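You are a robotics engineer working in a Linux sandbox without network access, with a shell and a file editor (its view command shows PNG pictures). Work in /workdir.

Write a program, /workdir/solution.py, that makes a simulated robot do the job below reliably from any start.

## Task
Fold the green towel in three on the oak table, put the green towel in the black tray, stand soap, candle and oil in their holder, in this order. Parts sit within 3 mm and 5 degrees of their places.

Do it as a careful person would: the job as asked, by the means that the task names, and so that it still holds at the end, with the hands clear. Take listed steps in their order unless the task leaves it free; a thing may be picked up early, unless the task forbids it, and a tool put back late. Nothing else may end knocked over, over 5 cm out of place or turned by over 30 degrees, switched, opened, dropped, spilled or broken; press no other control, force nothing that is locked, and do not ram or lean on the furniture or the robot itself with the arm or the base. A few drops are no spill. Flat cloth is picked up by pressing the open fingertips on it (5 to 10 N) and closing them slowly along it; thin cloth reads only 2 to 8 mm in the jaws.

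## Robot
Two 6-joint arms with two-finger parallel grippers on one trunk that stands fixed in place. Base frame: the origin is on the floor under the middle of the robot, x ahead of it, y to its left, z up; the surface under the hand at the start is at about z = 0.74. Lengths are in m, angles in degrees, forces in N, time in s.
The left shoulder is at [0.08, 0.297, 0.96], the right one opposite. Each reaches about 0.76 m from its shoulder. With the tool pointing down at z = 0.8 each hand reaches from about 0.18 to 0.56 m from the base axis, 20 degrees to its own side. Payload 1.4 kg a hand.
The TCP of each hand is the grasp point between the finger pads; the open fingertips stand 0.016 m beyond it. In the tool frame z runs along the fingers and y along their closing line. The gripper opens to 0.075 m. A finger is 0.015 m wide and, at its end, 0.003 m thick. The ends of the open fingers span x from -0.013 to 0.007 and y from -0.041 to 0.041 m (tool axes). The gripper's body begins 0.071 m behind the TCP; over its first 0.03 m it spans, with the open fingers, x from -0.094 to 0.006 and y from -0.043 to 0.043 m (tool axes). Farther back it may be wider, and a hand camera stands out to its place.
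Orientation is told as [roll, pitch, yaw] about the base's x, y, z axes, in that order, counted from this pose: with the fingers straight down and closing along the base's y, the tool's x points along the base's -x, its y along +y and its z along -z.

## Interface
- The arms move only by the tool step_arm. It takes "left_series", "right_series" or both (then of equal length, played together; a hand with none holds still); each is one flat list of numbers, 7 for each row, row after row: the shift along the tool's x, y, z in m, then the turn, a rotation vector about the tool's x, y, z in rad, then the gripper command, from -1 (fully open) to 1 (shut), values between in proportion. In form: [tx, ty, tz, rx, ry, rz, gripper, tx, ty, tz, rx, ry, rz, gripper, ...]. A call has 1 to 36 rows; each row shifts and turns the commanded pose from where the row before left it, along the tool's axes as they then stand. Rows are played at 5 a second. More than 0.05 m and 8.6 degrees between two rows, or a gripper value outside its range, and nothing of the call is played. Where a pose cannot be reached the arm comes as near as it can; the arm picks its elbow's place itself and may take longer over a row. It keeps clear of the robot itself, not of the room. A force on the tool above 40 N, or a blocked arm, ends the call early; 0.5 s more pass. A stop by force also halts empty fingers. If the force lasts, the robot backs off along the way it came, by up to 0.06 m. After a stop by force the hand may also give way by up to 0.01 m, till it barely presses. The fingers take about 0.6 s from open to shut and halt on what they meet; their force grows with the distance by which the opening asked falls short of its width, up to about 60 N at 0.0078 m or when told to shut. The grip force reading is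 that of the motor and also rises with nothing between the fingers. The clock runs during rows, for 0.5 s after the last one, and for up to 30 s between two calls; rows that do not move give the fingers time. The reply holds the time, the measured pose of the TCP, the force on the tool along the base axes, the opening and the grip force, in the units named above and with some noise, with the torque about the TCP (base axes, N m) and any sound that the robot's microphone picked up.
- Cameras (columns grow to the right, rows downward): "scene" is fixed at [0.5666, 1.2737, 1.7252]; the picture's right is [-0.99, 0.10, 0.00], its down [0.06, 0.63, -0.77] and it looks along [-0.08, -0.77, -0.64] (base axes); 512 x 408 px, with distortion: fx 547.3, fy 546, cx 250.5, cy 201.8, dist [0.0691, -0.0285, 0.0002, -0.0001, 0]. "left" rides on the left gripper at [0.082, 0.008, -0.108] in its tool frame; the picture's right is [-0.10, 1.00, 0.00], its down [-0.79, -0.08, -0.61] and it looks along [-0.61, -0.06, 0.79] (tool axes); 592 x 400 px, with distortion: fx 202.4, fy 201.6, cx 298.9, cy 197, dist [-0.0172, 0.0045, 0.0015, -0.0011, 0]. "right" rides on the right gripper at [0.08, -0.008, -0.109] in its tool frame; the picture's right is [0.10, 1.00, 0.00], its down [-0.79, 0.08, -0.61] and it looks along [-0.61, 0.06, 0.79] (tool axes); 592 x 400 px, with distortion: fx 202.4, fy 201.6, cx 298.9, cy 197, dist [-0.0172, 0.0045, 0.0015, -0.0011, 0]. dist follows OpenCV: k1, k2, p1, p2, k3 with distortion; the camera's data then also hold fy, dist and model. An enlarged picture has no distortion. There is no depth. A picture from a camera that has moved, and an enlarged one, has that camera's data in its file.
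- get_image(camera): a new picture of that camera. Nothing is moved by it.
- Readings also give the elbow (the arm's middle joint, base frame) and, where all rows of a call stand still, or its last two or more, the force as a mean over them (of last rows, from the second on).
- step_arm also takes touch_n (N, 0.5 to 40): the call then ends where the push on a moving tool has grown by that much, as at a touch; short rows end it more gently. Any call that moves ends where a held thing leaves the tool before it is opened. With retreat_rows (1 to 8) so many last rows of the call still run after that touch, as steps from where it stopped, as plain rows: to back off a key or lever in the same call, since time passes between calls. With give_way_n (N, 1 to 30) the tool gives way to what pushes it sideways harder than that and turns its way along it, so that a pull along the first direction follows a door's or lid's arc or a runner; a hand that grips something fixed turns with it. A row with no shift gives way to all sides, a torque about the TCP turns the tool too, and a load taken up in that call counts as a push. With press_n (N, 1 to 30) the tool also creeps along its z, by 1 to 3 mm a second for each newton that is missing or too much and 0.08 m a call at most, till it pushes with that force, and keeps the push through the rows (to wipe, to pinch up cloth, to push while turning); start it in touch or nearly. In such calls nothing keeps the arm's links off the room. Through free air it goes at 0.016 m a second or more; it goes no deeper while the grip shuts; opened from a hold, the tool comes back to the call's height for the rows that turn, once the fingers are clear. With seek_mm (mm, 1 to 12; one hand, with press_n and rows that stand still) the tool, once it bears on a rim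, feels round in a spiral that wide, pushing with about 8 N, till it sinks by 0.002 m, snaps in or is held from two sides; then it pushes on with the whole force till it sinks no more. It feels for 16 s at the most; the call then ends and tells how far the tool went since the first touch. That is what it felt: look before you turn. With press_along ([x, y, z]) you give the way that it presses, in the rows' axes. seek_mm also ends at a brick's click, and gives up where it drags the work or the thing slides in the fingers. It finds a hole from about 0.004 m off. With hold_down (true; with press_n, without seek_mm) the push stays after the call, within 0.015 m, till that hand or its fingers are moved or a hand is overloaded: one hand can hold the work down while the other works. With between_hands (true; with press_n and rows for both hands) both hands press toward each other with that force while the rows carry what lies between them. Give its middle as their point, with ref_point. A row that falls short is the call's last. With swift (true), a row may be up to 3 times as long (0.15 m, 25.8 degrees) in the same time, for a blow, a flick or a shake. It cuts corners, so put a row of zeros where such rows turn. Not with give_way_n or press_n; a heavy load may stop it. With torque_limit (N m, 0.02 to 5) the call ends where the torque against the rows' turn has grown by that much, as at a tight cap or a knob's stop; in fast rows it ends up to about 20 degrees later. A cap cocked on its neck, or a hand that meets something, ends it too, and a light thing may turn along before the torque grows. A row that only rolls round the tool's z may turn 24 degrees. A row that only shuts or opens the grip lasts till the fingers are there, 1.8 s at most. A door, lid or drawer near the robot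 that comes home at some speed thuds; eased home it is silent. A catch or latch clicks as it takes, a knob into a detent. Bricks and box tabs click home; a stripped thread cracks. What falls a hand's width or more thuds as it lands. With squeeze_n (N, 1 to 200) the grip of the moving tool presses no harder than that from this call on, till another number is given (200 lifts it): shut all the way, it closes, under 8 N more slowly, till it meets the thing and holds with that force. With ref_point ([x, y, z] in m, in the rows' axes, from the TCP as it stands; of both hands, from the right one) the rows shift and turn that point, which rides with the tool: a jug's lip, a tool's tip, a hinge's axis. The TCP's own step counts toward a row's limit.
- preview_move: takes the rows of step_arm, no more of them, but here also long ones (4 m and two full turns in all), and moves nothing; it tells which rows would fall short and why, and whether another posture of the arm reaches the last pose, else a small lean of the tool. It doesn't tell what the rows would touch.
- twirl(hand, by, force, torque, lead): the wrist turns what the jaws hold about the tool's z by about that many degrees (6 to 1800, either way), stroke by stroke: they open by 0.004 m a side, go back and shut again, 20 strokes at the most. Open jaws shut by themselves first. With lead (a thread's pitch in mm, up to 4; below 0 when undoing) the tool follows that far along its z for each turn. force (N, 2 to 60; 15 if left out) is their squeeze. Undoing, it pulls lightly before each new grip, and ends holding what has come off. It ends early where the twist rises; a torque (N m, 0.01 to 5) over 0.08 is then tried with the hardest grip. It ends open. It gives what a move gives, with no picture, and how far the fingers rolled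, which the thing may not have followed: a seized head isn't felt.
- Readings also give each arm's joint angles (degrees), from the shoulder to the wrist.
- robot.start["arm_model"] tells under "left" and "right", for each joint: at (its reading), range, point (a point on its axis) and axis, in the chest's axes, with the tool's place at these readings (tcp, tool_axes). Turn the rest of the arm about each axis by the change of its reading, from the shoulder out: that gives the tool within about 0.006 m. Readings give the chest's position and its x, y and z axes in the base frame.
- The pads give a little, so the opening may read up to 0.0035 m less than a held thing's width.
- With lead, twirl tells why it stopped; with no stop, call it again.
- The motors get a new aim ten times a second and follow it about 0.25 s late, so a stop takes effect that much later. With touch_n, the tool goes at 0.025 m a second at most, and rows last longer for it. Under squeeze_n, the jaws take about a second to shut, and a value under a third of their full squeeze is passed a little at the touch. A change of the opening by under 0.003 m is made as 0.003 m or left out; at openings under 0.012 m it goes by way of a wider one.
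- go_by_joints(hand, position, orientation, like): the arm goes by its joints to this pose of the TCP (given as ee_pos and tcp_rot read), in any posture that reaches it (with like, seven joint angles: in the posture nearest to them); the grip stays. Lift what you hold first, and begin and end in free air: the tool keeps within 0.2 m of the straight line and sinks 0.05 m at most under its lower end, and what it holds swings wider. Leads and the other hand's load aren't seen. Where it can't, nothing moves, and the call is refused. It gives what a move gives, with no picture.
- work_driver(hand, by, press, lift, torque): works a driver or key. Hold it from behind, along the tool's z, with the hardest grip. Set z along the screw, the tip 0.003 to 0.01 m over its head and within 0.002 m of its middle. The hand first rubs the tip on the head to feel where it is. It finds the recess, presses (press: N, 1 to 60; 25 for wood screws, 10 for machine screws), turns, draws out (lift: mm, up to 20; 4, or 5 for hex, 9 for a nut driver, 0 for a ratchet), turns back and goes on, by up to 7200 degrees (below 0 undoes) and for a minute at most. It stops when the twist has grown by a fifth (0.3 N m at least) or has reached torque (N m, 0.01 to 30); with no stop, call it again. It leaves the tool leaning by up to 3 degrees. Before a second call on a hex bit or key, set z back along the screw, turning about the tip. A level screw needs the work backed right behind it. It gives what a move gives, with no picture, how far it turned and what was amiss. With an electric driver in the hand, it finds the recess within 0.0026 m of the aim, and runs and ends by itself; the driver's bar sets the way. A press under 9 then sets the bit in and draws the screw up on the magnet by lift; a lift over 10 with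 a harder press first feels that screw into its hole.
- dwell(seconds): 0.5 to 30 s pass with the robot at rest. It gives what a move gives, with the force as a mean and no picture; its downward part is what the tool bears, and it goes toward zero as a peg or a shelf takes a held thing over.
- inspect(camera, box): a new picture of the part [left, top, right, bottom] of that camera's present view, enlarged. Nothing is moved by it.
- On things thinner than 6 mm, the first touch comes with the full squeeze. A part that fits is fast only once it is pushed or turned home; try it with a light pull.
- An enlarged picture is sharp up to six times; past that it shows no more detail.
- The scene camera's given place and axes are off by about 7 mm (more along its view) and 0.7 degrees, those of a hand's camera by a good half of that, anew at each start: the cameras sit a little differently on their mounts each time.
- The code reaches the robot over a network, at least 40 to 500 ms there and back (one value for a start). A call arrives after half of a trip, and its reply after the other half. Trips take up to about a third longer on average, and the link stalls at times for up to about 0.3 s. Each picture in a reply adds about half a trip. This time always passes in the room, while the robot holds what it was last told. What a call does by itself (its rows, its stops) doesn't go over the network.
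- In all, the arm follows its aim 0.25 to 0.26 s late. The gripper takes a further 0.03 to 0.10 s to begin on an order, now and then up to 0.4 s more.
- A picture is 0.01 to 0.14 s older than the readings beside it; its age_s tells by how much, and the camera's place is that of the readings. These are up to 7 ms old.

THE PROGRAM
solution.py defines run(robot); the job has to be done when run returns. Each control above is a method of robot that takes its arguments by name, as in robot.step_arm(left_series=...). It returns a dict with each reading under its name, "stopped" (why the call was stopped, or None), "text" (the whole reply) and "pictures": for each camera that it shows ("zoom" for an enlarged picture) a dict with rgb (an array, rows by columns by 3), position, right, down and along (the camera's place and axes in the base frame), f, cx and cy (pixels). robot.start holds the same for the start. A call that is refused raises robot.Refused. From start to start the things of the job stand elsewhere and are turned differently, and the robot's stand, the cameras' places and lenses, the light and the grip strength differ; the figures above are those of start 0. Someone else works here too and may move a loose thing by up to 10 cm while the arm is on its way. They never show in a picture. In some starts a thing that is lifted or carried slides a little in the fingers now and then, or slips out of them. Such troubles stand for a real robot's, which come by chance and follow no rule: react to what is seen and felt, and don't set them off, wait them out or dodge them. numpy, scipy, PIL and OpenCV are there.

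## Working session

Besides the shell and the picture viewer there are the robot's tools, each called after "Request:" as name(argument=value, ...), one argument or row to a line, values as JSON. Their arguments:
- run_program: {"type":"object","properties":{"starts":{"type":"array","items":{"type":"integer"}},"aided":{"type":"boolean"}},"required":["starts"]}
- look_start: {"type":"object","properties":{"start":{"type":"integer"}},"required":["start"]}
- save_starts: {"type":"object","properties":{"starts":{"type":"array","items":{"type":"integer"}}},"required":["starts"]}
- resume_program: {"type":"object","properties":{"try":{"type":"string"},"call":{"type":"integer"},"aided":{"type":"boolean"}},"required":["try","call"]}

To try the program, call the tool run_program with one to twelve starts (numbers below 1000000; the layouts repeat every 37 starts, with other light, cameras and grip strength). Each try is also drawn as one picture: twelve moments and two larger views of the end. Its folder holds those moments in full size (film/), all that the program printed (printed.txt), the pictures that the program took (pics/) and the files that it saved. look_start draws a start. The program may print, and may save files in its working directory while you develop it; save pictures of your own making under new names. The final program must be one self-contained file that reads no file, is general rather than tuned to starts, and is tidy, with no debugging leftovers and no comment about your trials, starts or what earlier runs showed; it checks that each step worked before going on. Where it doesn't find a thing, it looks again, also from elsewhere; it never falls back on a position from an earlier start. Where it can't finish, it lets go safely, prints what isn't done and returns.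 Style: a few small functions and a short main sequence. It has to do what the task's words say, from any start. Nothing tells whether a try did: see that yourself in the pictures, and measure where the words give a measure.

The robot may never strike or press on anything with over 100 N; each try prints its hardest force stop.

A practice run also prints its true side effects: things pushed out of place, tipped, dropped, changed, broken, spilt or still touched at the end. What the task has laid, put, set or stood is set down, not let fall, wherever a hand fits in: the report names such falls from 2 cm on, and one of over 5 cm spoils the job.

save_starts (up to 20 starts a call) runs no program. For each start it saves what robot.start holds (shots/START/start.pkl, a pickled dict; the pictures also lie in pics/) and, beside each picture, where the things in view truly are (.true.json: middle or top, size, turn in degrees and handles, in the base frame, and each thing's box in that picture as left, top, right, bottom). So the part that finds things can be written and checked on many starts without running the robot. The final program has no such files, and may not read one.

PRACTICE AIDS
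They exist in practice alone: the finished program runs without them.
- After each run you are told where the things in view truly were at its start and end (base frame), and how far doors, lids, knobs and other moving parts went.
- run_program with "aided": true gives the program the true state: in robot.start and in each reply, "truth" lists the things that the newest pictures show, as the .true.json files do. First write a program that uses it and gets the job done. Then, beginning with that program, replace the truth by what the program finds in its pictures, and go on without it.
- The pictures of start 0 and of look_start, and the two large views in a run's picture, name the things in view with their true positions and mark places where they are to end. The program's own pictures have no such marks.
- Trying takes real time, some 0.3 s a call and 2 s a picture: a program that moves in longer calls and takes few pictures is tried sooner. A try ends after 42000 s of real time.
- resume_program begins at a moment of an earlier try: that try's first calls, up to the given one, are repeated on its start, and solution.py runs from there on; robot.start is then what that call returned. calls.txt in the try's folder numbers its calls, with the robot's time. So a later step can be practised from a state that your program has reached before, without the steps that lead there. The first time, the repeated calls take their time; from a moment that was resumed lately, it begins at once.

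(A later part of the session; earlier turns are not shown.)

```bash
cd /workdir/dev; cat p5_towel.py p6_lane.py
```

```text
# ---------------------------------------------------------------- seeing cloth

WIDTH, PANEL = 0.296, 0.165
GRAIN = 0.002
Tip = namedtuple("Tip", "point inward bluntness bulk")


def disc(radius):
    line = np.arange(-int(radius), int(radius) + 1)
    return (np.hypot(*np.meshgrid(line, line)) <= radius).astype(np.uint8)


def edge_frame(left, right):
    """The upright pose midway between two points whose y points to the left one."""
    return upright((left + right) / 2, azimuth(left - right) - np.pi / 2)


def hidden_by_arms(cell, view):
    image = view.hidden.astype(np.uint8)
    for arm in cell.arms:
        balls = arm.balls(arm.T)[:10 if arm is view.source else None]
        for ball in balls[apply(inverse(view.T), balls[:, :3])[:, 2] > 0.1]:
            middle = np.clip(view.pixels(ball[:3]), -1e4, 1e4).astype(int).tolist()
            cv2.circle(image, middle, int(ball[3] * view.scale(ball[:3])), 1, -1)
    return image


class Plan:
    """The towel seen from above: the part of the table that some view shows covered by it, and none shows bare."""

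    def __init__(self, cell, views, middle, half):
        self.views = views #D
        self.grid = plan_grid(pose(at(middle, TABLE + 0.004)), half, GRAIN)
        green, cream, self.wood, black = np.zeros((4, *self.grid.shape[:2]), bool)
        for view in views:
            pixels = view.pixels(self.grid)
            shown = view.shows(pixels, 1)
            clear = shown & (sample(hidden_by_arms(cell, view), pixels) < 0.5)
            for seen, colour, where in ((green, "towel", shown), (cream, "hem", clear), (self.wood, "bare", clear), (black, "black", clear)):
                seen |= where & (sample(view.mask(colour) & ((colour == "towel") | ~view.mask("towel")), pixels) > 0.5)
        bare = self.wood | black & (outside(cell.tray.T, TRAY_SIZE, self.grid) < 0.01)
        self.unseen = ~(green | cream | bare)
        green &= outside(cell.table.T, TABLE_SIZE, self.grid) < 0.005
        cream &= (outside(cell.holder.T, HOLDER_SIZE, self.grid) > 0.005) & (cv2.dilate(green.astype(np.uint8), disc(11)) > 0)
        cloth = cv2.morphologyEx(((green | cream) & ~bare).astype(np.uint8), cv2.MORPH_CLOSE, disc(2))
        loops = cv2.findContours(cv2.morphologyEx(cloth, cv2.MORPH_OPEN, disc(1)), cv2.RETR_EXTERNAL, cv2.CHAIN_APPROX_NONE)[0]
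        self.loop = max(loops, key=cv2.contourArea)[:, 0] if loops else np.zeros((1, 2), np.int32)
        self.mask = cv2.fillPoly(0 * cloth, [self.loop], 1) > 0
        self.area = self.mask.sum() * GRAIN ** 2
        self.outline = self.grid[tuple(self.loop.T[::-1])]

    def cell_of(self, point):
        return (np.asarray(point) - self.grid[0, 0])[..., :2] / GRAIN

    def along_outline(self, image, kernel):
        return cv2.filter2D(image.astype(np.float32), -1, kernel)[tuple(self.loop.T[::-1])]

    @cached_property
    def tips(self):
        """The points of the outline that stick out, the sharpest first."""
        small, large = (disc(radius / GRAIN) / disc(radius / GRAIN).sum() for radius in (0.03, 0.08))
        offsets = np.meshgrid(*[np.arange(len(small)) - len(small) // 2] * 2)
        share, dx, dy = (self.along_outline(self.mask | self.unseen, small * weight) for weight in (1, *offsets))
        bulk, tips = self.along_outline(self.mask, large), []
        for i in np.argsort(share):
            if share[i] < 0.42 and all(norm(self.outline[i] - tip.point) > 0.04 for tip in tips):
                tips.append(Tip(self.outline[i], unit([dx[i], dy[i], 0]), float(share[i]), float(bulk[i])))
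        return tips

    def corner_near(self, point, inward, within):
        """The tip that best fits a place and a direction into the cloth; None if there is none."""
        tips = [tip for tip in self.tips if norm((tip.point - point)[:2]) < within and tip.inward @ unit(inward) > 0.4]
        return min(tips, key=lambda tip: norm((tip.point - point)[:2]) / within + 4 * tip.bluntness, default=None)

    def edge_near(self, place):
        """The pose (x into the cloth) and length of the longest straight piece of outline about where a pose is."""
        knots = cv2.approxPolyDP(self.loop, 1.5, True)[:, 0]
        knots = [int(np.argmin(np.abs(self.loop - knot).sum(1))) for knot in knots]
        choices = [(0.0, place, 0.0)]
        for i, j in permutations(knots, 2):
            piece = np.roll(self.outline, -i, 0)[:(j - i) % len(self.outline) + 1][::-1]
            length, half = norm(piece[0] - piece[-1]), len(piece) // 2
            if 0.05 < length < WIDTH + 0.03:
                frame = edge_frame(piece[:half].mean(0), piece[half:].mean(0))
                bend = np.ptp(piece @ frame[:3, 0])
                if frame[:3, 0] @ place[:3, 0] > 0.85 and bend < 0.025:
                    choices.append((length - 2 * bend - max(norm((frame - place)[:2, 3]) - 0.06, 0), frame, length))
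        return max(choices, key=lambda entry: entry[0])[1:]

    def chord(self, point, way):
        """The ends of the stretch of cloth along a line through a point, first the one that lies along way."""
        line = point + np.outer(np.arange(0.25, -0.25, -GRAIN), way)
        labels = ndimage.label(sample(self.mask, self.cell_of(line)) > 0.5)[0]
        own = labels[len(line) // 2]
        return line[labels == own][[0, -1]] if own else np.array([point, point])

    @cached_property
    def box(self):
        """Pose and size of the smallest rectangle round the towel, its long side along x."""
        middle, size, angle = cv2.minAreaRect(self.outline[:, :2].astype(np.float32))
        return upright(at(middle, TABLE), rad(angle + 90 * (size[0] < size[1]))), np.array([max(size), min(size)])


def plan_round(cell, middle, hand_views, half=0.3):
    return Plan(cell, [cell.scene.zoom(cell.scene.look(), at(middle, TABLE) + ring(half, 0))] + hand_views, middle, half)


def find_towel(cell):
    """Search the table for the towel, and look at it from two sides."""
    park(*cell.arms)
    for view, _ in chain([(cell.scene.look(),) * 2], hand_views(cell)):
        plan = Plan(cell, [view], cell.table.T[:3, 3], 0.7)
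        if plan.area > 0.005:
            middle = plan.box[0][:3, 3]
            park(*cell.arms)
            return plan_round(cell, middle, [look_down(cell.right if middle[1] < 0.2 else cell.left, middle)])
    raise Failed("the towel is not to be seen")


def stand_by(cell, arms, distance=0.06):
    """Take hands to their sides of the lane, from where they look down on it."""
    yaw, goals = azimuth(cell.lane[:3, 0]), {}
    for arm in arms:
        point = apply(cell.lane, [distance, 0.17 * arm.side, 0.16])
        twist = np.clip(yaw - arm.side * np.pi / 2 - arm.bearing(point), -1.8, 1.8)
        goals[arm] = arm.leaning(point, arm.bearing(point) + twist)
    travel(goals, rest=1)


def look_over(cell, distance):
    """Look at the lane from both sides, so far along it."""
    stand_by(cell, cell.arms, min(max(distance, 0.02), 0.16))
    return plan_round(cell, apply(cell.lane, [distance, 0, 0]), [arm.look() for arm in cell.arms])


# ---------------------------------------------------------------- handling cloth

def yaw_of(T):
    """How far a tool is turned about its own axis, counted as if it pointed straight down."""
    axis = np.cross(T[:3, 2], -UP)
    return azimuth(-turn(unit(axis) * np.arccos(np.clip(-T[2, 2], -1, 1))) @ T[:3, 0])


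def tipped_apart(poses):
    """The poses of both hands, tipped away from each other about their fingertips till the arms are clear."""
    for angle in rad(range(0, 45, 2)):
        tipped = {arm: pose(apply(T, TIP * UP), turn([-arm.side * angle, 0, 0]) @ T[:3, :3]) @ pose(-TIP * UP)
                  for arm, T in poses.items()}
        tipped = {arm: T if arm.slack(T) > 3 else poses[arm] for arm, T in tipped.items()}
        if gap_between(tipped) > ELBOW_ROOM:
            return tipped
    return poses


def stations_along(arm, route, yaw):
    """Poses that lead the fingertips through some points while the hand turns to a yaw and leans as it must."""
    route = [arm.tip] + list(route)
    points = np.vstack([np.linspace(a, b, 7)[1:] for a, b in zip(route, route[1:])])
    start = wrap(yaw_of(arm.T) - arm.bearing(arm.tip))
    end = start if yaw is None else wrap(yaw - arm.bearing(points[-1]))
    twists = np.clip(np.interp(np.arange(len(points)), [-1, min(11, len(points) - 1)], [start, end]), -1.85, 1.85)
    poses = [arm.leaning(point, arm.bearing(point) + twist) for point, twist in zip(points, twists)]
    if any(T is None for T in poses):
        raise Failed(f"the {arm.name} hand cannot reach along its way")
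    return poses


def carry(routes, yaws=None, step=0.035, rest=0):
    """Lead the fingertips of one hand, or of both in step, through lists of points."""
    paths = {arm: stations_along(arm, route, (yaws or {}).get(arm)) for arm, route in routes.items()}
    if len(paths) == 2:
        pairs = [tipped_apart(dict(zip(paths, poses))) for poses in zip(*paths.values())]
        paths = {arm: [pair[arm] for pair in pairs] for arm in paths}
    move(paths, step=step, rest=rest)


def pinch_pose(cell, arm, point, yaw, leeway, like=None):
    """A pose with both fingertips level on a point, turned about as asked or like another pose; None if there is none."""
    obstacles, choices = cell.obstacles(), []
    for twist, flip, tilt in product(range(-leeway, leeway + 1, 15), (0, np.pi), range(-32, 41, 4)):
        T = pose(point, tool(yaw + flip + rad(twist), rad(tilt))) @ pose([0.003 - np.clip(tilt, -8, 8) / 1200, 0, -TIP])
        effort = 2 * abs(joints_for(arm.shoulder, T)[0][5]) if like is None else 40 * norm(turn_between(T, like))
        choices.append((abs(tilt) + abs(twist) / 2 + effort, T))
    return next((T for _, T in sorted(choices, key=lambda entry: entry[0]) if arm.allows(T, 6)
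                 and arm.allows(shifted(T, 0.04 * UP), 3) and clearance(T, 0.056, obstacles) > 0.008), None)


def holds_cloth(arm):
    return arm.opening == 0 and arm.width > 0.001


def pinch(poses, opening, force=7):
    """Press the open fingertips on the cloth and close them slowly along it; returns whether cloth comes up."""
    for arm in poses:
        arm.opening = opening
    move({arm: [shifted(T, 0.025 * UP), shifted(T, 0.007 * UP)] for arm, T in poses.items()}, step=0.015, rest=1)
    press(poses, force, [opening] * 5 + list(np.linspace(opening, 0, 10)[1:]) + [0, 0])
    play({arm: [(shifted(arm.read, rise * UP), 0) for rise in (0, 0.008, 0.016, 0.02, 0.02)] for arm in poses})
    return all(holds_cloth(arm) for arm in poses)


def let_go(*arms):
    set_jaws(arms, 0.055, 7)
    move({arm: [shifted(arm.T, 0.02 * UP), arm.raised(arm.T, CLEAR)] for arm in arms})


def pinch_tip(cell, arm, tip, leeway):
    """Look closely at a tip of the towel and pinch it, if it can with the fingers on either side of its middle line."""
    def aim(inset, like):
        T = pinch_pose(cell, arm, tip.point + inset * tip.inward, azimuth(tip.inward), leeway, like)
        if T is None:
            raise Failed("a corner of the towel is out of reach")
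        return T

    T = aim(0.032, None)
    for attempt, (inset, opening) in enumerate(((0.032, 0.046), (0.037, 0.051), (0.043, 0.056))):
        arm.opening, above = opening, arm.raised(T, TABLE + 0.06)
        move({arm: [above] if attempt else way_to(arm, above)}, rest=1)
        plan = Plan(cell, [arm.look()], tip.point, 0.1)
        show_plan(cell, plan, 'close', [tip.point]) #D
        tip = plan.corner_near(tip.point, tip.inward, 0.04) or tip
        T = aim(inset, T)
        caught = pinch({arm: T}, opening)
        log('PINCH', arm.name[0], attempt, round(1000 * arm.width, 1), 'tilt', round(np.degrees(np.arccos(-T[2, 2]))), 'twist', round(np.degrees(wrap(yaw_of(T) - azimuth(tip.inward), np.pi))), grips(cell)) #D
        if caught:
            return
        set_jaws([arm], opening)
    raise Failed("the towel cannot be pinched")


# ---------------------------------------------------------------- opening the towel

HANG = np.array([0.43, 0.0, 1.48])
LOW_END = 0.93
SIDE_VIEWS = rad([-30, -58, -86])


def hang_up(arm, middle):
    """Lift what a hand holds over a point of the table, and on till it hangs free."""
    route = [arm.tip + 0.06 * UP, at(0.8 * middle + 0.2 * HANG, 1.0), at(0.6 * middle + 0.4 * HANG, 1.28), HANG]
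    carry({arm: route}, {arm: arm.bearing(HANG)}, rest=4)


def lift_heap(cell):
    """Pinch the tip of the towel that sticks out farthest and hang the towel from it; returns the arm that holds it."""
    plan = find_towel(cell)
    park(*cell.arms)
    choices = [(tip.bulk + 0.2 * tip.bluntness + 0.1 * (1 + T[2, 2]) + 0.02 * arm.side, arm, tip)
               for arm in cell.arms for tip in plan.tips[:5]
               for T in [pinch_pose(cell, arm, tip.point + 0.032 * tip.inward, azimuth(tip.inward), 90)] if T is not None]
    if not choices:
        raise Failed("the towel is out of reach")
    _, arm, tip = min(choices, key=lambda entry: entry[0])
    show_plan(cell, plan, 'heap', [tip.point]) #D
    pinch_tip(cell, arm, tip, 90)
    hang_up(arm, plan.box[0][:3, 3])
    return arm


def level_pose(arm, point, toward):
    """The pose with the TCP at a point and the fingers toward an azimuth, as nearly level as the arm allows."""
    poses = [pose(point, tool(toward, tilt)) for tilt in rad(range(90, 30, -2))]
    return max(poses, key=lambda T: min(arm.slack(T), 8) + 500 * min(lowest_point(T) - TABLE - 0.1, 0))


def hanging_cloth(cell, views, top):
    """The points of the space under a hand that lie by green in at least two views, and far from it in none."""
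    line = np.arange(-0.14, 0.141, 0.004)
    space = np.stack(np.meshgrid(top[0] + line, top[1] + line, np.arange(LOW_END - 0.08, top[2] - 0.1, 0.004), indexing="ij"), -1)
    votes = np.zeros(space.shape[:3])
    for view in views:
        pixels = view.pixels(space.reshape(len(line), -1, 3))
        shown = hidden_by_arms(cell, view) == 0
        green = cv2.morphologyEx((view.mask("towel") & shown).astype(np.uint8), cv2.MORPH_OPEN, disc(1))
        near = cv2.dilate(green, disc(0.008 * view.scale(at(top, LOW_END)) + 0.5)) > 0
        votes += sample(np.where(near, 1, -10 * shown), pixels).reshape(votes.shape)
    labels, count = ndimage.label(votes > 1.5, np.ones((3, 3, 3)))
    return space[labels == np.argmax(np.bincount(labels.ravel())[1:]) + 1] if count else np.array([top - 0.35 * UP])


def lowest_tip(cell, holder):
    """Look at the hanging towel from several sides, lowering it as needed; returns its lowest tip and the views."""
    arm = holder.other
    while holds_cloth(holder):
        views = []
        for toward in SIDE_VIEWS * arm.side:
            move({arm: arm.arc(level_pose(arm, at(holder.tip, LOW_END + 0.03) - 0.18 * heading(toward), toward))}, rest=1)
            views.append(arm.look())
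        points = hanging_cloth(cell, views + [cell.scene.look()], holder.tip)
        lowest = points[np.argmin(points[:, 2])]
        if lowest[2] < LOW_END + 0.055:
            near = (points[:, 2] < lowest[2] + 0.01) & (np.linalg.norm(points - lowest, axis=1) < 0.04)
            return at(points[near].mean(0), lowest[2]), views
        if holder.tip[2] < LOW_END + 0.27:
            break
        carry({holder: [holder.tip - min(lowest[2] - LOW_END, holder.tip[2] - LOW_END - 0.25) * UP]}, rest=3)
    raise Failed("no tip of the towel hangs from the hand")


def silhouette(view, tip, toward):
    """Where to grip a hanging tip, and how wide it is, as a view along an azimuth shows it."""
    side = heading(toward + np.pi / 2)
    plane = plan_grid(pose(tip, np.column_stack([side, UP, heading(toward)])), 0.07, GRAIN)
    parts = blobs(sample(view.mask("towel") & ~view.hidden, view.pixels(plane)) > 0.5, 30)
    if not parts:
        return tip + 0.018 * UP, 0.07
    points = plane[tuple(parts[0].astype(int).T[::-1])]
    rise, aside = points[:, 2] - points[:, 2].min(), (points - tip) @ side
    middle = (aside[rise < 0.022].min() + aside[rise < 0.022].max()) / 2
    return at(tip + middle * side, min(points[:, 2].min(), tip[2] + 0.008) + 0.014), np.ptp(aside[rise < 0.03])


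def grasp_tip(arm, grip, toward):
    """Come up to a hanging tip along an azimuth, look once more, and shut the jaws; returns whether they hold it flat."""
    ahead = heading(toward)
    ready = level_pose(arm, grip - 0.11 * ahead - 0.01 * UP, toward)
    move({arm: arm.arc(ready)}, rest=2)
    seen = silhouette(arm.look(), grip - 0.02 * UP, toward)[0]
    log('aim', (1000 * (seen - grip)).round()) #D
    move({arm: [level_pose(arm, seen - back * ahead, toward) for back in (0.07, 0.035, 0)]}, step=0.02)
    settle(arm, level_pose(arm, seen, toward), 0.003)
    handshot(arm, 'jaws') #D
    set_jaws([arm], 0, 6)
    log('GRASP', round(1000 * arm.width, 1)) #D
    if holds_cloth(arm) and arm.width < 0.016:
        return True
    set_jaws([arm], WIDEST)
    move({arm: [ready]}, step=0.025)
    return False


def take_lowest(cell, holder):
    """With the free hand, take the lowest tip of the hanging towel edge on; the towel is turned till that works."""
    arm = holder.other
    arm.opening = WIDEST
    for widest, angle in ((0.04, 50), (0.06, -50), (1, 25), (1, 25), (1, -50)):
        tip, views = lowest_tip(cell, holder)
        grips_, widths = zip(*(silhouette(view, tip, toward) for view, toward in zip(views, SIDE_VIEWS * arm.side)))
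        sides = np.array([heading(toward + np.pi / 2) for toward in SIDE_VIEWS * arm.side])
        grip = at(np.linalg.lstsq(sides[:, :2], (sides * grips_).sum(1), rcond=None)[0], tip[2] + 0.02)
        log('TIP', round(holder.tip[2] - tip[2], 3), np.round(1000 * np.array(widths)), (1000 * (grip - tip)[:2]).round()); shot(np.hstack([img8(v)[30:250, 230:370] for v in views]), 'sides') #D
        if min(widths) < widest and grasp_tip(arm, grip, SIDE_VIEWS[np.argmin(widths)] * arm.side):
            return
        pivot = pose(apply(holder.T, WRIST))
        turns = np.linspace(0, holder.side * rad(angle), 6)[1:]
        move({holder: [pivot @ upright(0, yaw) @ inverse(pivot) @ holder.T for yaw in turns]}, step=0.015, rest=8)
    raise Failed("the hanging tip of the towel cannot be caught")


def hand_over(cell, holder, span):
    """Raise the lower hand level with the upper one, which then lets go, and take its place."""
    arm = holder.other
    ways = [0.43 * span * np.array([0, arm.side * np.sin(angle), -np.cos(angle)]) for angle in rad([30, 65, 100])]
    middles = np.linspace((arm.tip + holder.tip) / 2, HANG - 0.06 * UP, 4)[1:]
    carry({arm: middles + ways, holder: middles - ways}, {a: a.bearing(HANG) - a.side * rad(100) for a in cell.arms})
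    set_jaws([holder], WIDEST)
    carry({holder: [holder.tip - 0.1 * heading(holder.bearing(holder.tip)) + [0, 0.08 * holder.side, 0]]})
    travel({holder: holder.leaning(np.array([0.36, 0.3 * holder.side, 0.95]))})
    carry({arm: [HANG]}, {arm: arm.bearing(HANG)}, rest=5)


def take_diagonal(cell, holder):
    """Pass the towel from hand to hand till they hold opposite corners; returns the span between them."""
    for _ in range(5):
        take_lowest(cell, holder)
        span = norm(holder.other.T[:3, 3] - holder.tip)
        log('SPAN', round(span, 3), grips(cell)) #D
        if span > 0.47:
            return span
        hand_over(cell, holder, span)
        holder = holder.other
        corners(cell, 'over', HANG - 0.3 * UP, 0.45) #D
    raise Failed("no opposite corners of the towel were caught")


# ---------------------------------------------------------------- where to fold

def patch(lane, near, far, right=-WIDTH / 2, left=WIDTH / 2):
    """Pose and size of a rectangle in a lane."""
    return lane @ pose([(near + far) / 2, (left + right) / 2, 0]), (far - near, left - right)


def side_lean(arm, frame):
    """How far a hand leans to its own side when both hold an edge: the more, the farther it has to reach across."""
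    return rad(np.interp(arm.side * apply(inverse(frame), arm.shoulder)[1], (0.34, 0.54), (8, 32)))


def in_the_way(cell, lane, points):
    return outside(*patch(lane, -0.15, 0.34, -0.5, WIDTH / 2 + 0.09 + 0.15 * side_lean(cell.left, lane)), points) < 0


def lane_cost(cell, lane):
    """How poorly a lane suits: for want of room or reach, or for the items that stand in it."""
    place, size = patch(lane, -0.04, 0.28)
    corners = apply(place, rectangle(size))
    rim = -outside(cell.table.T, TABLE_SIZE, corners).max()
    if rim < 0.02 or corners[:, 0].min() < 0.255:
        return np.inf
    room = [outside(place, size, thing.skin).min() for thing in (cell.tray, cell.holder)]
    reach = max(norm((apply(lane, [0.15, arm.side * 0.125, 0]) - arm.shoulder)[:2]) for arm in cell.arms)
    items, yaw = in_the_way(cell, lane, [cell.things[name].middle for name in ITEMS]).sum(), azimuth(lane[:3, 0])
    wants = [0.06 - rim, 0.29 - corners[:, 0].min(), 0.04 - room[0], 0.06 - room[1], reach - 0.48, reach - 0.57]
    return (np.maximum(wants, 0) / 0.02) ** 2 @ [1.5, 0.7, 2, 1.5, 0.2, 3] + 0.5 * items + 4 * abs(yaw) + 12 * yaw ** 2


def choose_lane(cell):
    """Where to fold: the middle of the near side of the folded towel, with x pointing away from the robot."""
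    lanes = [upright([x, y, TABLE], rad(yaw)) for x, y, yaw in product(
        np.arange(0.28, 0.46, 0.01), np.arange(-0.33, 0.25, 0.01), range(-25, 26, 5))]
    return min(lanes, key=lambda lane: lane_cost(cell, lane))
```

```bash
cd /workdir/dev; cat p7_fold.py p9_main.py; echo ------; cat dbg.py
```

```text
# ---------------------------------------------------------------- folding

PEG_DEPTH, PEG_OPENING, PEG_INSET = 0.033, 0.046, 0.025

# Ways of the fingertips, as pairs of distance along the lane or the tray, and height.
UP_CLOSE, HELD_EDGE_OPEN = [(0.1, 0.32), (0.13, 0.5)], [(0.13, 0.46), (0.18, 0.41), (0.3, 0.3), (0.21, 0.2), (0.07, 0.06), (0.03, 0.03), (0.01, 0.018)]
UP_FAR, FREE_EDGE_OPEN = [(0.08, 0.16), (0.16, 0.33), (0.25, 0.47), (0.3, 0.47)], [(0.22, 0.425), (0.17, 0.39), (0.08, 0.32), (-0.04, 0.2), (-0.04, 0.14), (0.0, 0.09), (-0.03, 0.04)]
UP_DOUBLED, FIRST_LAYER = [(0.15, 0.12), (0.19, 0.25), (0.21, 0.36)], [(0.21, 0.335), (0.13, 0.297), (0.08, 0.26), (-0.01, 0.19)]
UPPER_LAYERS = [(-0.03, 0.16), (0.02, 0.148), (0.075, 0.127), (0.12, 0.085), (0.143, 0.045), (0.148, 0.024)]
UP_FOLDED = [(0.03, 0.12), (0.1, 0.23), (0.13, 0.31)]
INTO_TRAY = [(0.18, 0.255), (0.11, 0.225), (0.02, 0.155), (-0.065, 0.075), (-0.098, 0.03)]


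def lead(holds, base, way, step=0.025, rest=0):
    """Carry what the hands hold along the x axis of a pose; they pitch about the held edge as the reach asks."""
    def pitched(frame, pitch):
        return {arm: frame @ pose(0, turn([0, -pitch, 0])) @ hold for arm, hold in holds.items()}

    def least_pitch(frame):
        return max(rad(range(0, 100, 3)), key=lambda pitch: min(8, *(arm.slack(T) for arm, T in pitched(frame, pitch).items())))

    now = np.mean([arm.T @ inverse(hold) for arm, hold in holds.items()], axis=0)
    frames = [upright(now[:3, 3], azimuth(now[:3, 1]) - np.pi / 2)] + [base @ pose([u, 0, h]) for u, h in way]
    frames = [blend(a, b, share) for a, b in zip(frames, frames[1:])
              for share in np.linspace(0, 1, 2 + int(norm((a - b)[:3, 3]) / 0.02))[1:]]
    stations = [pitched(frame, least_pitch(frame)) for frame in frames]
    move({arm: [poses[arm] for poses in stations] for arm in holds}, step=step, rest=rest)
    if not all(holds_cloth(arm) for arm in holds):
        raise Failed("the towel slipped out of the fingers")


def peg_poses(cell, points, twists=(0, 10, -10, 20, -20, 30)):
    """Poses that close both hands across the line between two points, leaning apart till the arms are clear."""
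    frame, obstacles = edge_frame(*points), cell.obstacles()
    for more in rad(range(0, 33, 4)):
        poses = {}
        for twist, (arm, point) in product(twists, zip(cell.arms, points)):
            axes = tool(azimuth(frame[:3, 0]) - arm.side * rad(90 - twist), min(side_lean(arm, frame) + more, rad(36)))
            T = pose(point, axes) @ pose([-0.004, 0, -TIP])
            if arm not in poses and arm.reaches(T, 4) and clearance(T, 0.056, obstacles) > 0.005:
                poses[arm] = T
        if len(poses) == 2 and gap_between(poses) > ELBOW_ROOM + 0.005:
            return poses
    raise Failed("the towel's edge is out of reach")


def holds_of(poses):
    """The poses of both hands in the frame of the line between their fingertips."""
    bar = edge_frame(*(apply(poses[arm], TIP * UP) for arm in sorted(poses, key=lambda arm: -arm.side)))
    return {arm: inverse(bar) @ T for arm, T in poses.items()}


def widened(holds, by):
    return {arm: shifted(hold, [0, arm.side * by / 2, 0]) for arm, hold in holds.items()}


def peg(cell, points):
    """Pinch up a ridge between two points with both hands; returns their holds, or None if one comes up empty."""
    poses = peg_poses(cell, points)
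    for arm in cell.arms:
        arm.opening = PEG_OPENING
    move({arm: [arm.raised(poses[arm], CLEAR), shifted(poses[arm], 0.04 * UP)] for arm in cell.arms})
    caught = pinch(poses, PEG_OPENING)
    log('PEG', [round(1000 * a.width, 1) for a in cell.arms], round(norm(points[0] - points[1]), 3), 'tilt', [round(np.degrees(np.arccos(-T[2, 2]))) for T in poses.values()], grips(cell)) #D
    if caught:
        return widened(holds_of(poses), 0.006)
    let_go(*cell.arms)
    return None


def stretch(cell, holds):
    """Lift the held edge, and draw the hands apart till it holds them back; returns their holds."""
    left, right = cell.arms
    lead(holds, cell.lane, [(0.05, 0.12)], rest=1)
    spans = [norm(left.tip - right.tip)]
    while len(spans) < 2 or spans[-2] + 0.012 < spans[-1] < WIDTH - 0.03:
        move({arm: [shifted(arm.T, 0.01 * arm.side * cell.lane[:3, 1])] for arm in cell.arms}, rest=1)
        spans.append(norm(left.tip - right.tip))
    log('STRETCH', np.round(spans, 3)) #D
    return widened(holds, spans[-1] - 0.008 - norm(apply(holds[left] - holds[right], TIP * UP)))


def lay_flaps(cell, span):
    """Lay the towel down by its diagonal, so that the corners which hang from it trail toward the robot."""
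    left, right = cell.arms
    yaw = azimuth(cell.lane[:3, 0])
    across = (span - 0.012) * heading(yaw / 2 - rad(82))
    way = apply(cell.lane, [[u, 0.13, h] for u, h in ((-0.05, 0.36), (-0.06, 0.25), (0.05, 0.175), (0.14, 0.09), (0.2, 0.03))])
    carry({left: [(left.tip + way[0]) / 2 + [0, 0.03, 0], way[0]], right: [(right.tip + way[0] + across) / 2, way[0] + across]},
          {left: yaw - rad(90), right: yaw + rad(70)}, rest=3)
    corners(cell, 'diag', way[0] + across / 2 - 0.12 * UP, 0.36) #D
    carry({left: way, right: np.maximum(way + across, [0, -1, 0.79])}, step=0.025)
    let_go(right)


def take_short_edge(cell):
    """Open the crumpled towel till the hands hold both ends of a short edge; returns their holds."""
    left, right = cell.arms
    holder = lift_heap(cell)
    for _ in range(3):
        lay_flaps(cell, take_diagonal(cell, holder))
        stand_by(cell, [right], 0.02)
        place = left.tip + cell.lane[:3, :3] @ [-0.19, -0.14, 0]
        plan = plan_round(cell, place, [right.look()])
        tip = plan.corner_near(place, cell.lane[:3, 0], 0.1)
        show_plan(cell, plan, 'flaps', [tip.point] if tip else []) #D
        if tip and pinch_pose(cell, right, tip.point + 0.04 * tip.inward, azimuth(tip.inward), 45) is not None:
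            pinch_tip(cell, right, tip, 60)
            half = min(norm(left.tip - right.tip), 0.2) / 2
            return stretch(cell, holds_of(peg_poses(cell, apply(cell.lane, [[0.05, half, 0.06], [0.05, -half, 0.06]]), (30,))))
        travel({right: right.leaning(np.array([0.3, -0.5, 0.95]))})
        holder = left
        hang_up(left, apply(cell.lane, [0.1, 0, 0]))
    raise Failed("no second corner of the towel lies open")


def lay_down(cell, holds, up, down):
    """Hang the towel from the held edge, lay it down along the lane, and let go."""
    lead(holds, cell.lane, up, 0.035, rest=4)
    corners(cell, 'hang', apply(cell.lane, [up[-1][0], 0, 0.24]), 0.4); log('HANG', in_lane(cell)) #D
    lead(holds, cell.lane, down)
    let_go(*cell.arms)


def peg_near_edge(cell):
    """Pinch the edge that lies nearest; returns the hands' holds, or None, and whether they are at its very ends."""
    plan = look_over(cell, 0.02)
    edge, length = plan.edge_near(cell.lane)
    ends = plan.chord(apply(edge, [0.04, 0, 0]), edge[:3, 1])
    width = norm(ends[0] - ends[1])
    whole = width > WIDTH - 0.018
    points = ends - np.outer([1, -1], edge[:3, 1]) * (PEG_INSET if whole else 0.05)
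    points = [plan.chord(point, edge[:3, 0])[1] + PEG_DEPTH * edge[:3, 0] for point in points]
    show_plan(cell, plan, 'open', points); log('NEAR', round(length, 3), round(width, 3), in_lane(cell)) #D
    if length < 0.12 or not 0.22 < width < WIDTH + 0.04:
        raise Failed("no short edge of the towel lies open")
    return peg(cell, points), whole


def spread_out(cell):
    """Open the towel, and lay it so that its far third lies flat."""
    lay_down(cell, take_short_edge(cell), UP_CLOSE, HELD_EDGE_OPEN)
    for _ in range(5):
        save_state(cell, 'open') #D
        holds, whole = peg_near_edge(cell)
        if holds and whole:
            return lay_down(cell, holds, UP_FAR, FREE_EDGE_OPEN)
        if holds:
            lay_down(cell, stretch(cell, holds), UP_CLOSE, HELD_EDGE_OPEN)
    raise Failed("the towel does not lie down straight")


def peg_third(cell):
    """Pinch the towel at both sides, a third of its length from the far edge; returns the hands' holds."""
    for _ in range(3):
        plan = look_over(cell, 0.2)
        edge, length = plan.edge_near(cell.lane @ upright([0.28, 0, 0], np.pi))
        outer, inner = (plan.chord(apply(edge, [depth, 0, 0]), -edge[:3, 1]) for depth in (0.06, PANEL - 0.002))
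        show_plan(cell, plan, 'far', inner); log('FAR', round(length, 3), apply(inverse(edge), np.r_[outer, inner])[:, 1], in_lane(cell)) #D
        if length < 0.2 or abs(norm(inner[0] - inner[1]) - WIDTH) > 0.02 or np.abs((outer - inner) @ edge[:3, 1]).max() > 0.02:
            raise Failed("the far end of the towel does not lie flat")
        holds = peg(cell, inner + np.outer([1, -1], edge[:3, 1]) * PEG_INSET)
        if holds:
            return holds
    raise Failed("the towel cannot be pinched")


def lay_first_layer(cell, holds):
    """Hang the towel up doubled, and lay the lower half of its long part down; returns the lane that fits that."""
    place = cell.lane @ upright([PANEL, 0, 0], np.pi)
    for _ in range(3):
        lead(holds, cell.lane, UP_DOUBLED, 0.035, rest=4)
        corners(cell, 'hang2', apply(cell.lane, [0.2, 0, 0.2]), 0.3); log('HANG', in_lane(cell)) #D
        lead(holds, cell.lane, FIRST_LAYER, rest=1)
        plan = plan_round(cell, place[:3, 3], [arm.look() for arm in cell.arms])
        edge, length = plan.edge_near(place)
        show_plan(cell, plan, 'first', [edge[:3, 3]]); log('FIRST', round(length, 3), (inverse(cell.lane) @ edge)[:2, 3], in_lane(cell)) #D
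        if abs(length - WIDTH) < 0.03 and norm(turn_between(edge, place)) < 0.2 and norm((edge - place)[:3, 3]) < 0.06:
            return upright(at(apply(edge, [PANEL, 0, 0]), TABLE), azimuth(-edge[:3, 0]))
    raise Failed("the towel's end does not lie down flat")


def is_folded(plan):
    size = plan.box[1]
    return abs(size[0] - WIDTH) < 0.04 and abs(size[1] - PANEL - 0.005) < 0.035 and plan.area > 0.82 * size.prod()


def fold_towel(cell):
    """Fold the towel in three, with one end inside and the other below; returns its pose."""
    spread_out(cell)
    save_state(cell, 'far') #D
    holds = peg_third(cell)
    lane = lay_first_layer(cell, holds)
    lead(holds, lane, UPPER_LAYERS, 0.02)
    set_jaws(cell.arms, 0.05, 6)
    stroke = {arm: lane @ pose([PANEL + 0.033, 0, 0.024], turn([0, -0.25, 0])) @ hold for arm, hold in holds.items()}
    move({arm: [T, shifted(T, 0.05 * UP)] for arm, T in stroke.items()}, step=0.02)
    plan = look_over(cell, PANEL / 2)
    show_plan(cell, plan, 'pack'); log('PACK', plan.box[1], round(plan.area / plan.box[1].prod(), 2), pack_truth(cell)) #D
    if not is_folded(plan):
        raise Failed("the towel does not lie folded in three")
    return plan.box[0]


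def lift_folded(cell, T):
    """Pinch the folded towel at its right end and hang it from there; returns the hand's hold."""
    arm = cell.right
    end = upright(T[:3, 3], azimuth(T[:3, 0] * np.sign(T[1, 0]))) @ pose([0.042 - WIDTH / 2, 0, 0])
    park(cell.left)
    grip = pinch_pose(cell, arm, end[:3, 3] + 0.014 * UP, azimuth(end[:3, 1]), 0)
    if grip is None:
        raise Failed("the folded towel is out of reach")
    arm.opening = 0.06
    travel({arm: arm.raised(grip, TABLE + 0.05)})
    if not pinch({arm: grip}, 0.06, 9):
        raise Failed("the folded towel cannot be pinched")
    log('END', round(1000 * arm.width, 1)) #D
    hold = inverse(shifted(end, 0.014 * UP)) @ grip
    lead({arm: hold}, end, UP_FOLDED, 0.02)
    return hold


def lay_in_tray(cell, hold):
    """Let the hanging towel trail in over the tray's far rim, and set it down along the tray."""
    arm, tray = cell.right, cell.tray.T @ upright(0, np.pi * (cell.tray.T[0, 0] < 0))
    roll = joints_for(arm.shoulder, tray @ pose([INTO_TRAY[-1][0], 0, 0]) @ hold)[0][5]
    holds = {arm: upright(0, np.clip(roll, -1.88, 1.88) - roll) @ hold}
    far = max(u for u in np.arange(-0.1, 0.181, 0.01) if u < 0 or norm(apply(tray, [u, 0, 0.25]) - arm.shoulder) < 0.74)
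    lead(holds, tray, [(far, 0.31)], rest=4)
    corners(cell, 'over', arm.tip - 0.13 * UP, 0.3) #D
    lead(holds, tray, [(min(u, far - 0.04 * i), h) for i, (u, h) in enumerate(INTO_TRAY)], 0.02)
    let_go(arm)


def lies_in_tray(cell):
    """Whether the towel is seen folded, with the tray all round it."""
    plan = plan_round(cell, cell.tray.middle, [look_down(cell.right, cell.tray.middle)])
    show_plan(cell, plan, 'tray'); corners(cell, 'side', cell.tray.middle, 0.25); log('TRAY', plan.box[1], round(plan.area / plan.box[1].prod(), 2), round(outside(cell.tray.T, TRAY_SIZE, plan.outline).max(), 3), pack_truth(cell), in_tray(cell)) #D
    return is_folded(plan) and outside(cell.tray.T, TRAY_SIZE, plan.outline).max() < 0.01


def put_down(cell):
    """Lay down in the lane what still hangs from a hand, and open both."""
    lower, upper = sorted(cell.arms, key=lambda arm: (holds_cloth(arm), arm.tip[2]))
    try:
        set_jaws([lower], WIDEST)
        if holds_cloth(upper) and upper.tip[2] > TABLE + 0.06:
            travel({lower: lower.leaning(apply(cell.lane, [0, 0.3 * lower.side, 0.2]))})
            over = apply(cell.lane, [0.1, 0, 0])
            carry({upper: [at(over, np.clip(upper.tip[2], 0.95, 1.3)), at(over, 1.0), apply(cell.lane, [0, 0, 0.04])]})
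    finally:
        set_jaws(cell.arms, WIDEST)


# ---------------------------------------------------------------- the job

def clear_lane(cell, again):
    """Choose where to fold, and set the items that stand there aside."""
    if again:
        find_loose_items(cell, True)
    plan = find_towel(cell)
    cell.lane, cell.heap = choose_lane(cell), plan.grid[::6, ::6][plan.mask[::6, ::6]] + 0.04 * UP
    log('LANE', cell.lane[:2, 3], round(np.degrees(azimuth(cell.lane[:3, 0])))) #D
    for item in sorted((cell.things[name] for name in ITEMS), key=lambda item: -item.middle[1]):
        if in_the_way(cell, cell.lane, item.middle):
            set_aside(cell, item, True)
    cell.heap = cell.heap[:0]


def do_towel(cell, again):
    try:
        T = fold_towel(cell)
        cell.extra['pack'] = T; save_state(cell, 'pack') #D
        lay_in_tray(cell, lift_folded(cell, T))
        if not lies_in_tray(cell):
            raise Failed("the towel does not lie folded in the tray")
    except Failed:
        put_down(cell)
        raise


def do_item(name):
    def step(cell, again):
        find_loose_items(cell, again)
        stand_in_holder(cell, cell.things[name])
    return step


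def persist(cell, step, tries):
    """Try a step till it works; between the tries the hands are opened and taken away."""
    for attempt in range(tries):
        try:
            return step(cell, attempt > 0)
        except Failed as trouble:
            log('FAILED', trouble, [x.name for x in traceback.extract_tb(trouble.__traceback__)][1:]); corners(cell, 'fail', [0.45, 0, 0.8], 0.5) #D
            set_jaws(cell.arms, WIDEST, squeeze_n=200)
    raise Failed("it failed too often")
------


# ---- development harness (not part of the final program)
import sys, time, pickle, traceback, os
np.set_printoptions(precision=3, suppress=True, linewidth=220)
NAMES={'table':'oak table','tray':'black tray','holder':'stone holder','soap':'guest soap','candle':'votive candle','oil':'bath oil','towel':'green towel'}
class Spy:
    def __init__(s, robot):
        s.r, s.start, s.Refused, s.n, s.truth, s.t0 = robot, robot.start, robot.Refused, 0, {}, time.time()
        s.note(robot.start)
    def note(s, r):
        for t in r.get('truth', []) or []: s.truth[t['name']] = t
    def __getattr__(s, name):
        def call(**kw):
            t = time.time(); r = getattr(s.r, name)(**kw); s.n += 1; s.note(r)
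            if 'time' in r and 'left_ee_pos' in r:
                arms = [a for a in ('left', 'right') if a + '_series' in kw]
                extra = [l for l in r['text'].split('\n') if 'short' in l or not l.startswith(('left', 'right', 'chest', 'time', 'stopped'))]
                print('  #%d t=%.0f/%.0f' % (s.n, r['time'], time.time() - s.t0), *['%s%d %s w%.1f F%s' % (a[0].upper(), len(kw[a + '_series']) // 7, np.array(r[a + '_ee_pos']), 1000 * r[a + '_grip_width'], np.round(r[a + '_ft_force']).astype(int)) for a in arms],
                      {k: v for k, v in kw.items() if 'series' not in k} or '', (r['stopped'] or '')[:110], extra or '')
            return r
        return call
def log(*a): print(*a)
def save_state(cell, tag):
    d = dict(n=cell.robot.n, read=[a.read[:3, 3] for a in cell.arms], first=cell.scene.first, errors=[c.errors for c in (cell.left, cell.right, cell.scene)], things={k: t.T for k, t in cell.things.items()},
             opening=[a.opening for a in cell.arms], start=cell.robot.start, extra=getattr(cell, 'extra', {}), lane=cell.lane, seated={i.name: T for i, T in cell.seated.items()})
    pickle.dump(d, open('state_%s.pkl' % tag, 'wb')); pickle.dump(d, open('state_%s.%d.pkl' % (tag, cell.robot.n), 'wb')); print('STATE', tag, 'call', cell.robot.n)
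def load_state(robot, tag):
    """Find the saved state that belongs to this resumed moment."""
    import glob
    now = robot.start
    for f in sorted(glob.glob('/workdir/runs/*/state_%s.*pkl' % tag), reverse=True):
        d = pickle.load(open(f, 'rb'))
        if 'read' not in d or max(norm(p - now[a + '_ee_pos']) for p, a in zip(d['read'], ('left', 'right'))) > 0.0006: continue
        print('loaded', f)
        robot.start = d['start']; cell = Cell(robot); robot.n = d['n']
        for c, e in zip((cell.left, cell.right, cell.scene), d['errors']): c.errors = e
        for k, T in d['things'].items(): cell.things[k].T = T
        for a, o in zip(cell.arms, d['opening']): a.take(now); a.opening = o
        cell.extra, cell.lane, cell.seated = d['extra'], d.get('lane'), {cell.things[n]: T for n, T in d.get('seated', {}).items()}
        return cell
def truth(cell, name):
    return cell.robot.truth.get(NAMES[name])
def mine(cell, p):
    """True points in the calibrated frame."""
    return apply(upright(0, cell.scene.errors[6]), p) + getattr(cell, 'extra', {}).get('gauge', 0)
def report_things(cell):
    cell.extra['gauge'] = 0
    cell.extra['gauge'] = at(np.mean([cell.things[n].T[:3, 3] - mine(cell, truth(cell, n)['centre']) for n in ('soap', 'candle')], 0), 0)
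    for n, t in cell.things.items():
        k = truth(cell, n) or (cell.robot.truth.get('guest tray') if n == 'tray' else None)
        if k and t.T is not None:
            print('   ', n, ((t.T[:2, 3] - mine(cell, k.get('centre', k.get('top')))[:2]) * 1000).round(1),
                  round(wrap(np.degrees(azimuth(t.T[:3, 0]) - cell.scene.errors[6]) - k['yaw'] - (90 if n in ('table', 'tray') else 0), 360 if n == 'holder' else 180), 1))
def img8(v): return np.ascontiguousarray((np.clip(v.rgb if hasattr(v, 'rgb') else v, 0, 1) * 255).astype(np.uint8))
SHOT = [0]
def shot(im, tag):
    SHOT[0] += 1; cv2.imwrite('dbg_%02d_%s.png' % (SHOT[0], tag), (im if getattr(im, 'dtype', 0) == np.uint8 else img8(im))[..., ::-1])
def run(robot):
    sys.stdout = open('log.txt', 'w', buffering=1)
    try: experiment(Spy(robot))
    except Exception: traceback.print_exc(file=sys.stdout); print('EXC', file=sys.stderr)
def corners(cell, tag=None, c=None, size=0.36):
    v = cell.scene.look()
    t = truth(cell, 'towel')
    k = mine(cell, np.array(t['own_corners'])) if t else np.zeros((0, 3))
    if tag:
        m = np.array(c)
        z = cell.scene.zoom(v, [m + d for d in ring(size, 0, count=8) * 0.8] + [m + [0, 0, 0.1]]); im = img8(z)
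        for i, p in enumerate(z.pixels(k)): cv2.putText(im, str(i), tuple(np.clip(p, -999, 999).astype(int)), 0, 0.5, (255, 0, 0), 1)
        shot(im, tag)
    return k
def handshot(arm, tag):
    shot(img8(arm.look())[:300, 100:490].copy(), tag)
def show_plan(cell, plan, tag, marks=()):
    """Top view: robot at the bottom, its left on the left."""
    v = plan.views[-1]; im = img8(sample(v.rgb, v.pixels(plan.grid)))
    cv2.drawContours(im, cv2.findContours(plan.mask.astype(np.uint8), cv2.RETR_LIST, cv2.CHAIN_APPROX_NONE)[0], -1, (0, 0, 255), 1)
    px = lambda p: tuple(int(round(a)) for a in plan.cell_of(p))
    for tip in plan.tips: cv2.line(im, px(tip.point), px(tip.point + 0.03 * tip.inward), (0, 255, 255), 1)
    for p in marks: cv2.circle(im, px(p), 7, (255, 255, 255), 1)
    t = truth(cell, 'towel')
    if t:
        for i, p in enumerate(mine(cell, np.array(t['own_corners']))): cv2.circle(im, px(p), 2, (255, 0, 0) if p[2] < 0.76 else (255, 0, 255), -1)
    shot(np.ascontiguousarray(im.transpose(1, 0, 2)[::-1, ::-1]), tag)
def true_pose(cell, thing):
    k = truth(cell, thing.name)
    if k and 'gauge' in cell.extra: return upright(mine(cell, k.get('centre', k.get('top'))), rad(k.get('yaw', 0)) + cell.scene.errors[6])
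def true_error(cell, thing):
    T = true_pose(cell, thing)
    if T is not None: return np.r_[1000 * (thing.middle - T[:3, 3]), wrap(np.degrees(azimuth(thing.T[:3, 0]) - azimuth(T[:3, 0])), 180) * (thing.name in ('soap', 'holder'))].round(1)
def true_in_holder(cell, item):
    H, T = true_pose(cell, cell.holder), true_pose(cell, item)
    if T is not None:
        R = inverse(H) @ T; return item.name, (1000 * (R[:2, 3] - SEATS[item.name])).round(1), round(T[2, 3] - item.size[2] / 2 - TABLE, 4), round(wrap(np.degrees(azimuth(R[:3, 0])), 180), 1)
def show_fit(view, things, tag):
    im = img8(view); im[view.hidden] //= 2
    for t in things:
        loops = [t.outline(view)] + (RIMS if t.name == 'holder' else [])
        for l in loops: cv2.polylines(im, [(np.clip(view.pixels(apply(t.T, l)), -1e4, 1e4) * 16).round().astype(np.int32)], True, (0, 255, 255), 1, cv2.LINE_AA, 4)
    shot(im, tag)
def in_tray(cell):
    t = truth(cell, 'towel')
    if not t: return ''
    F = true_pose(cell, cell.tray); F = F if F is not None else cell.tray.T @ upright(0, np.pi / 2)
    return (1000 * apply(inverse(F), mine(cell, t['centre']))[:2]).round()
```

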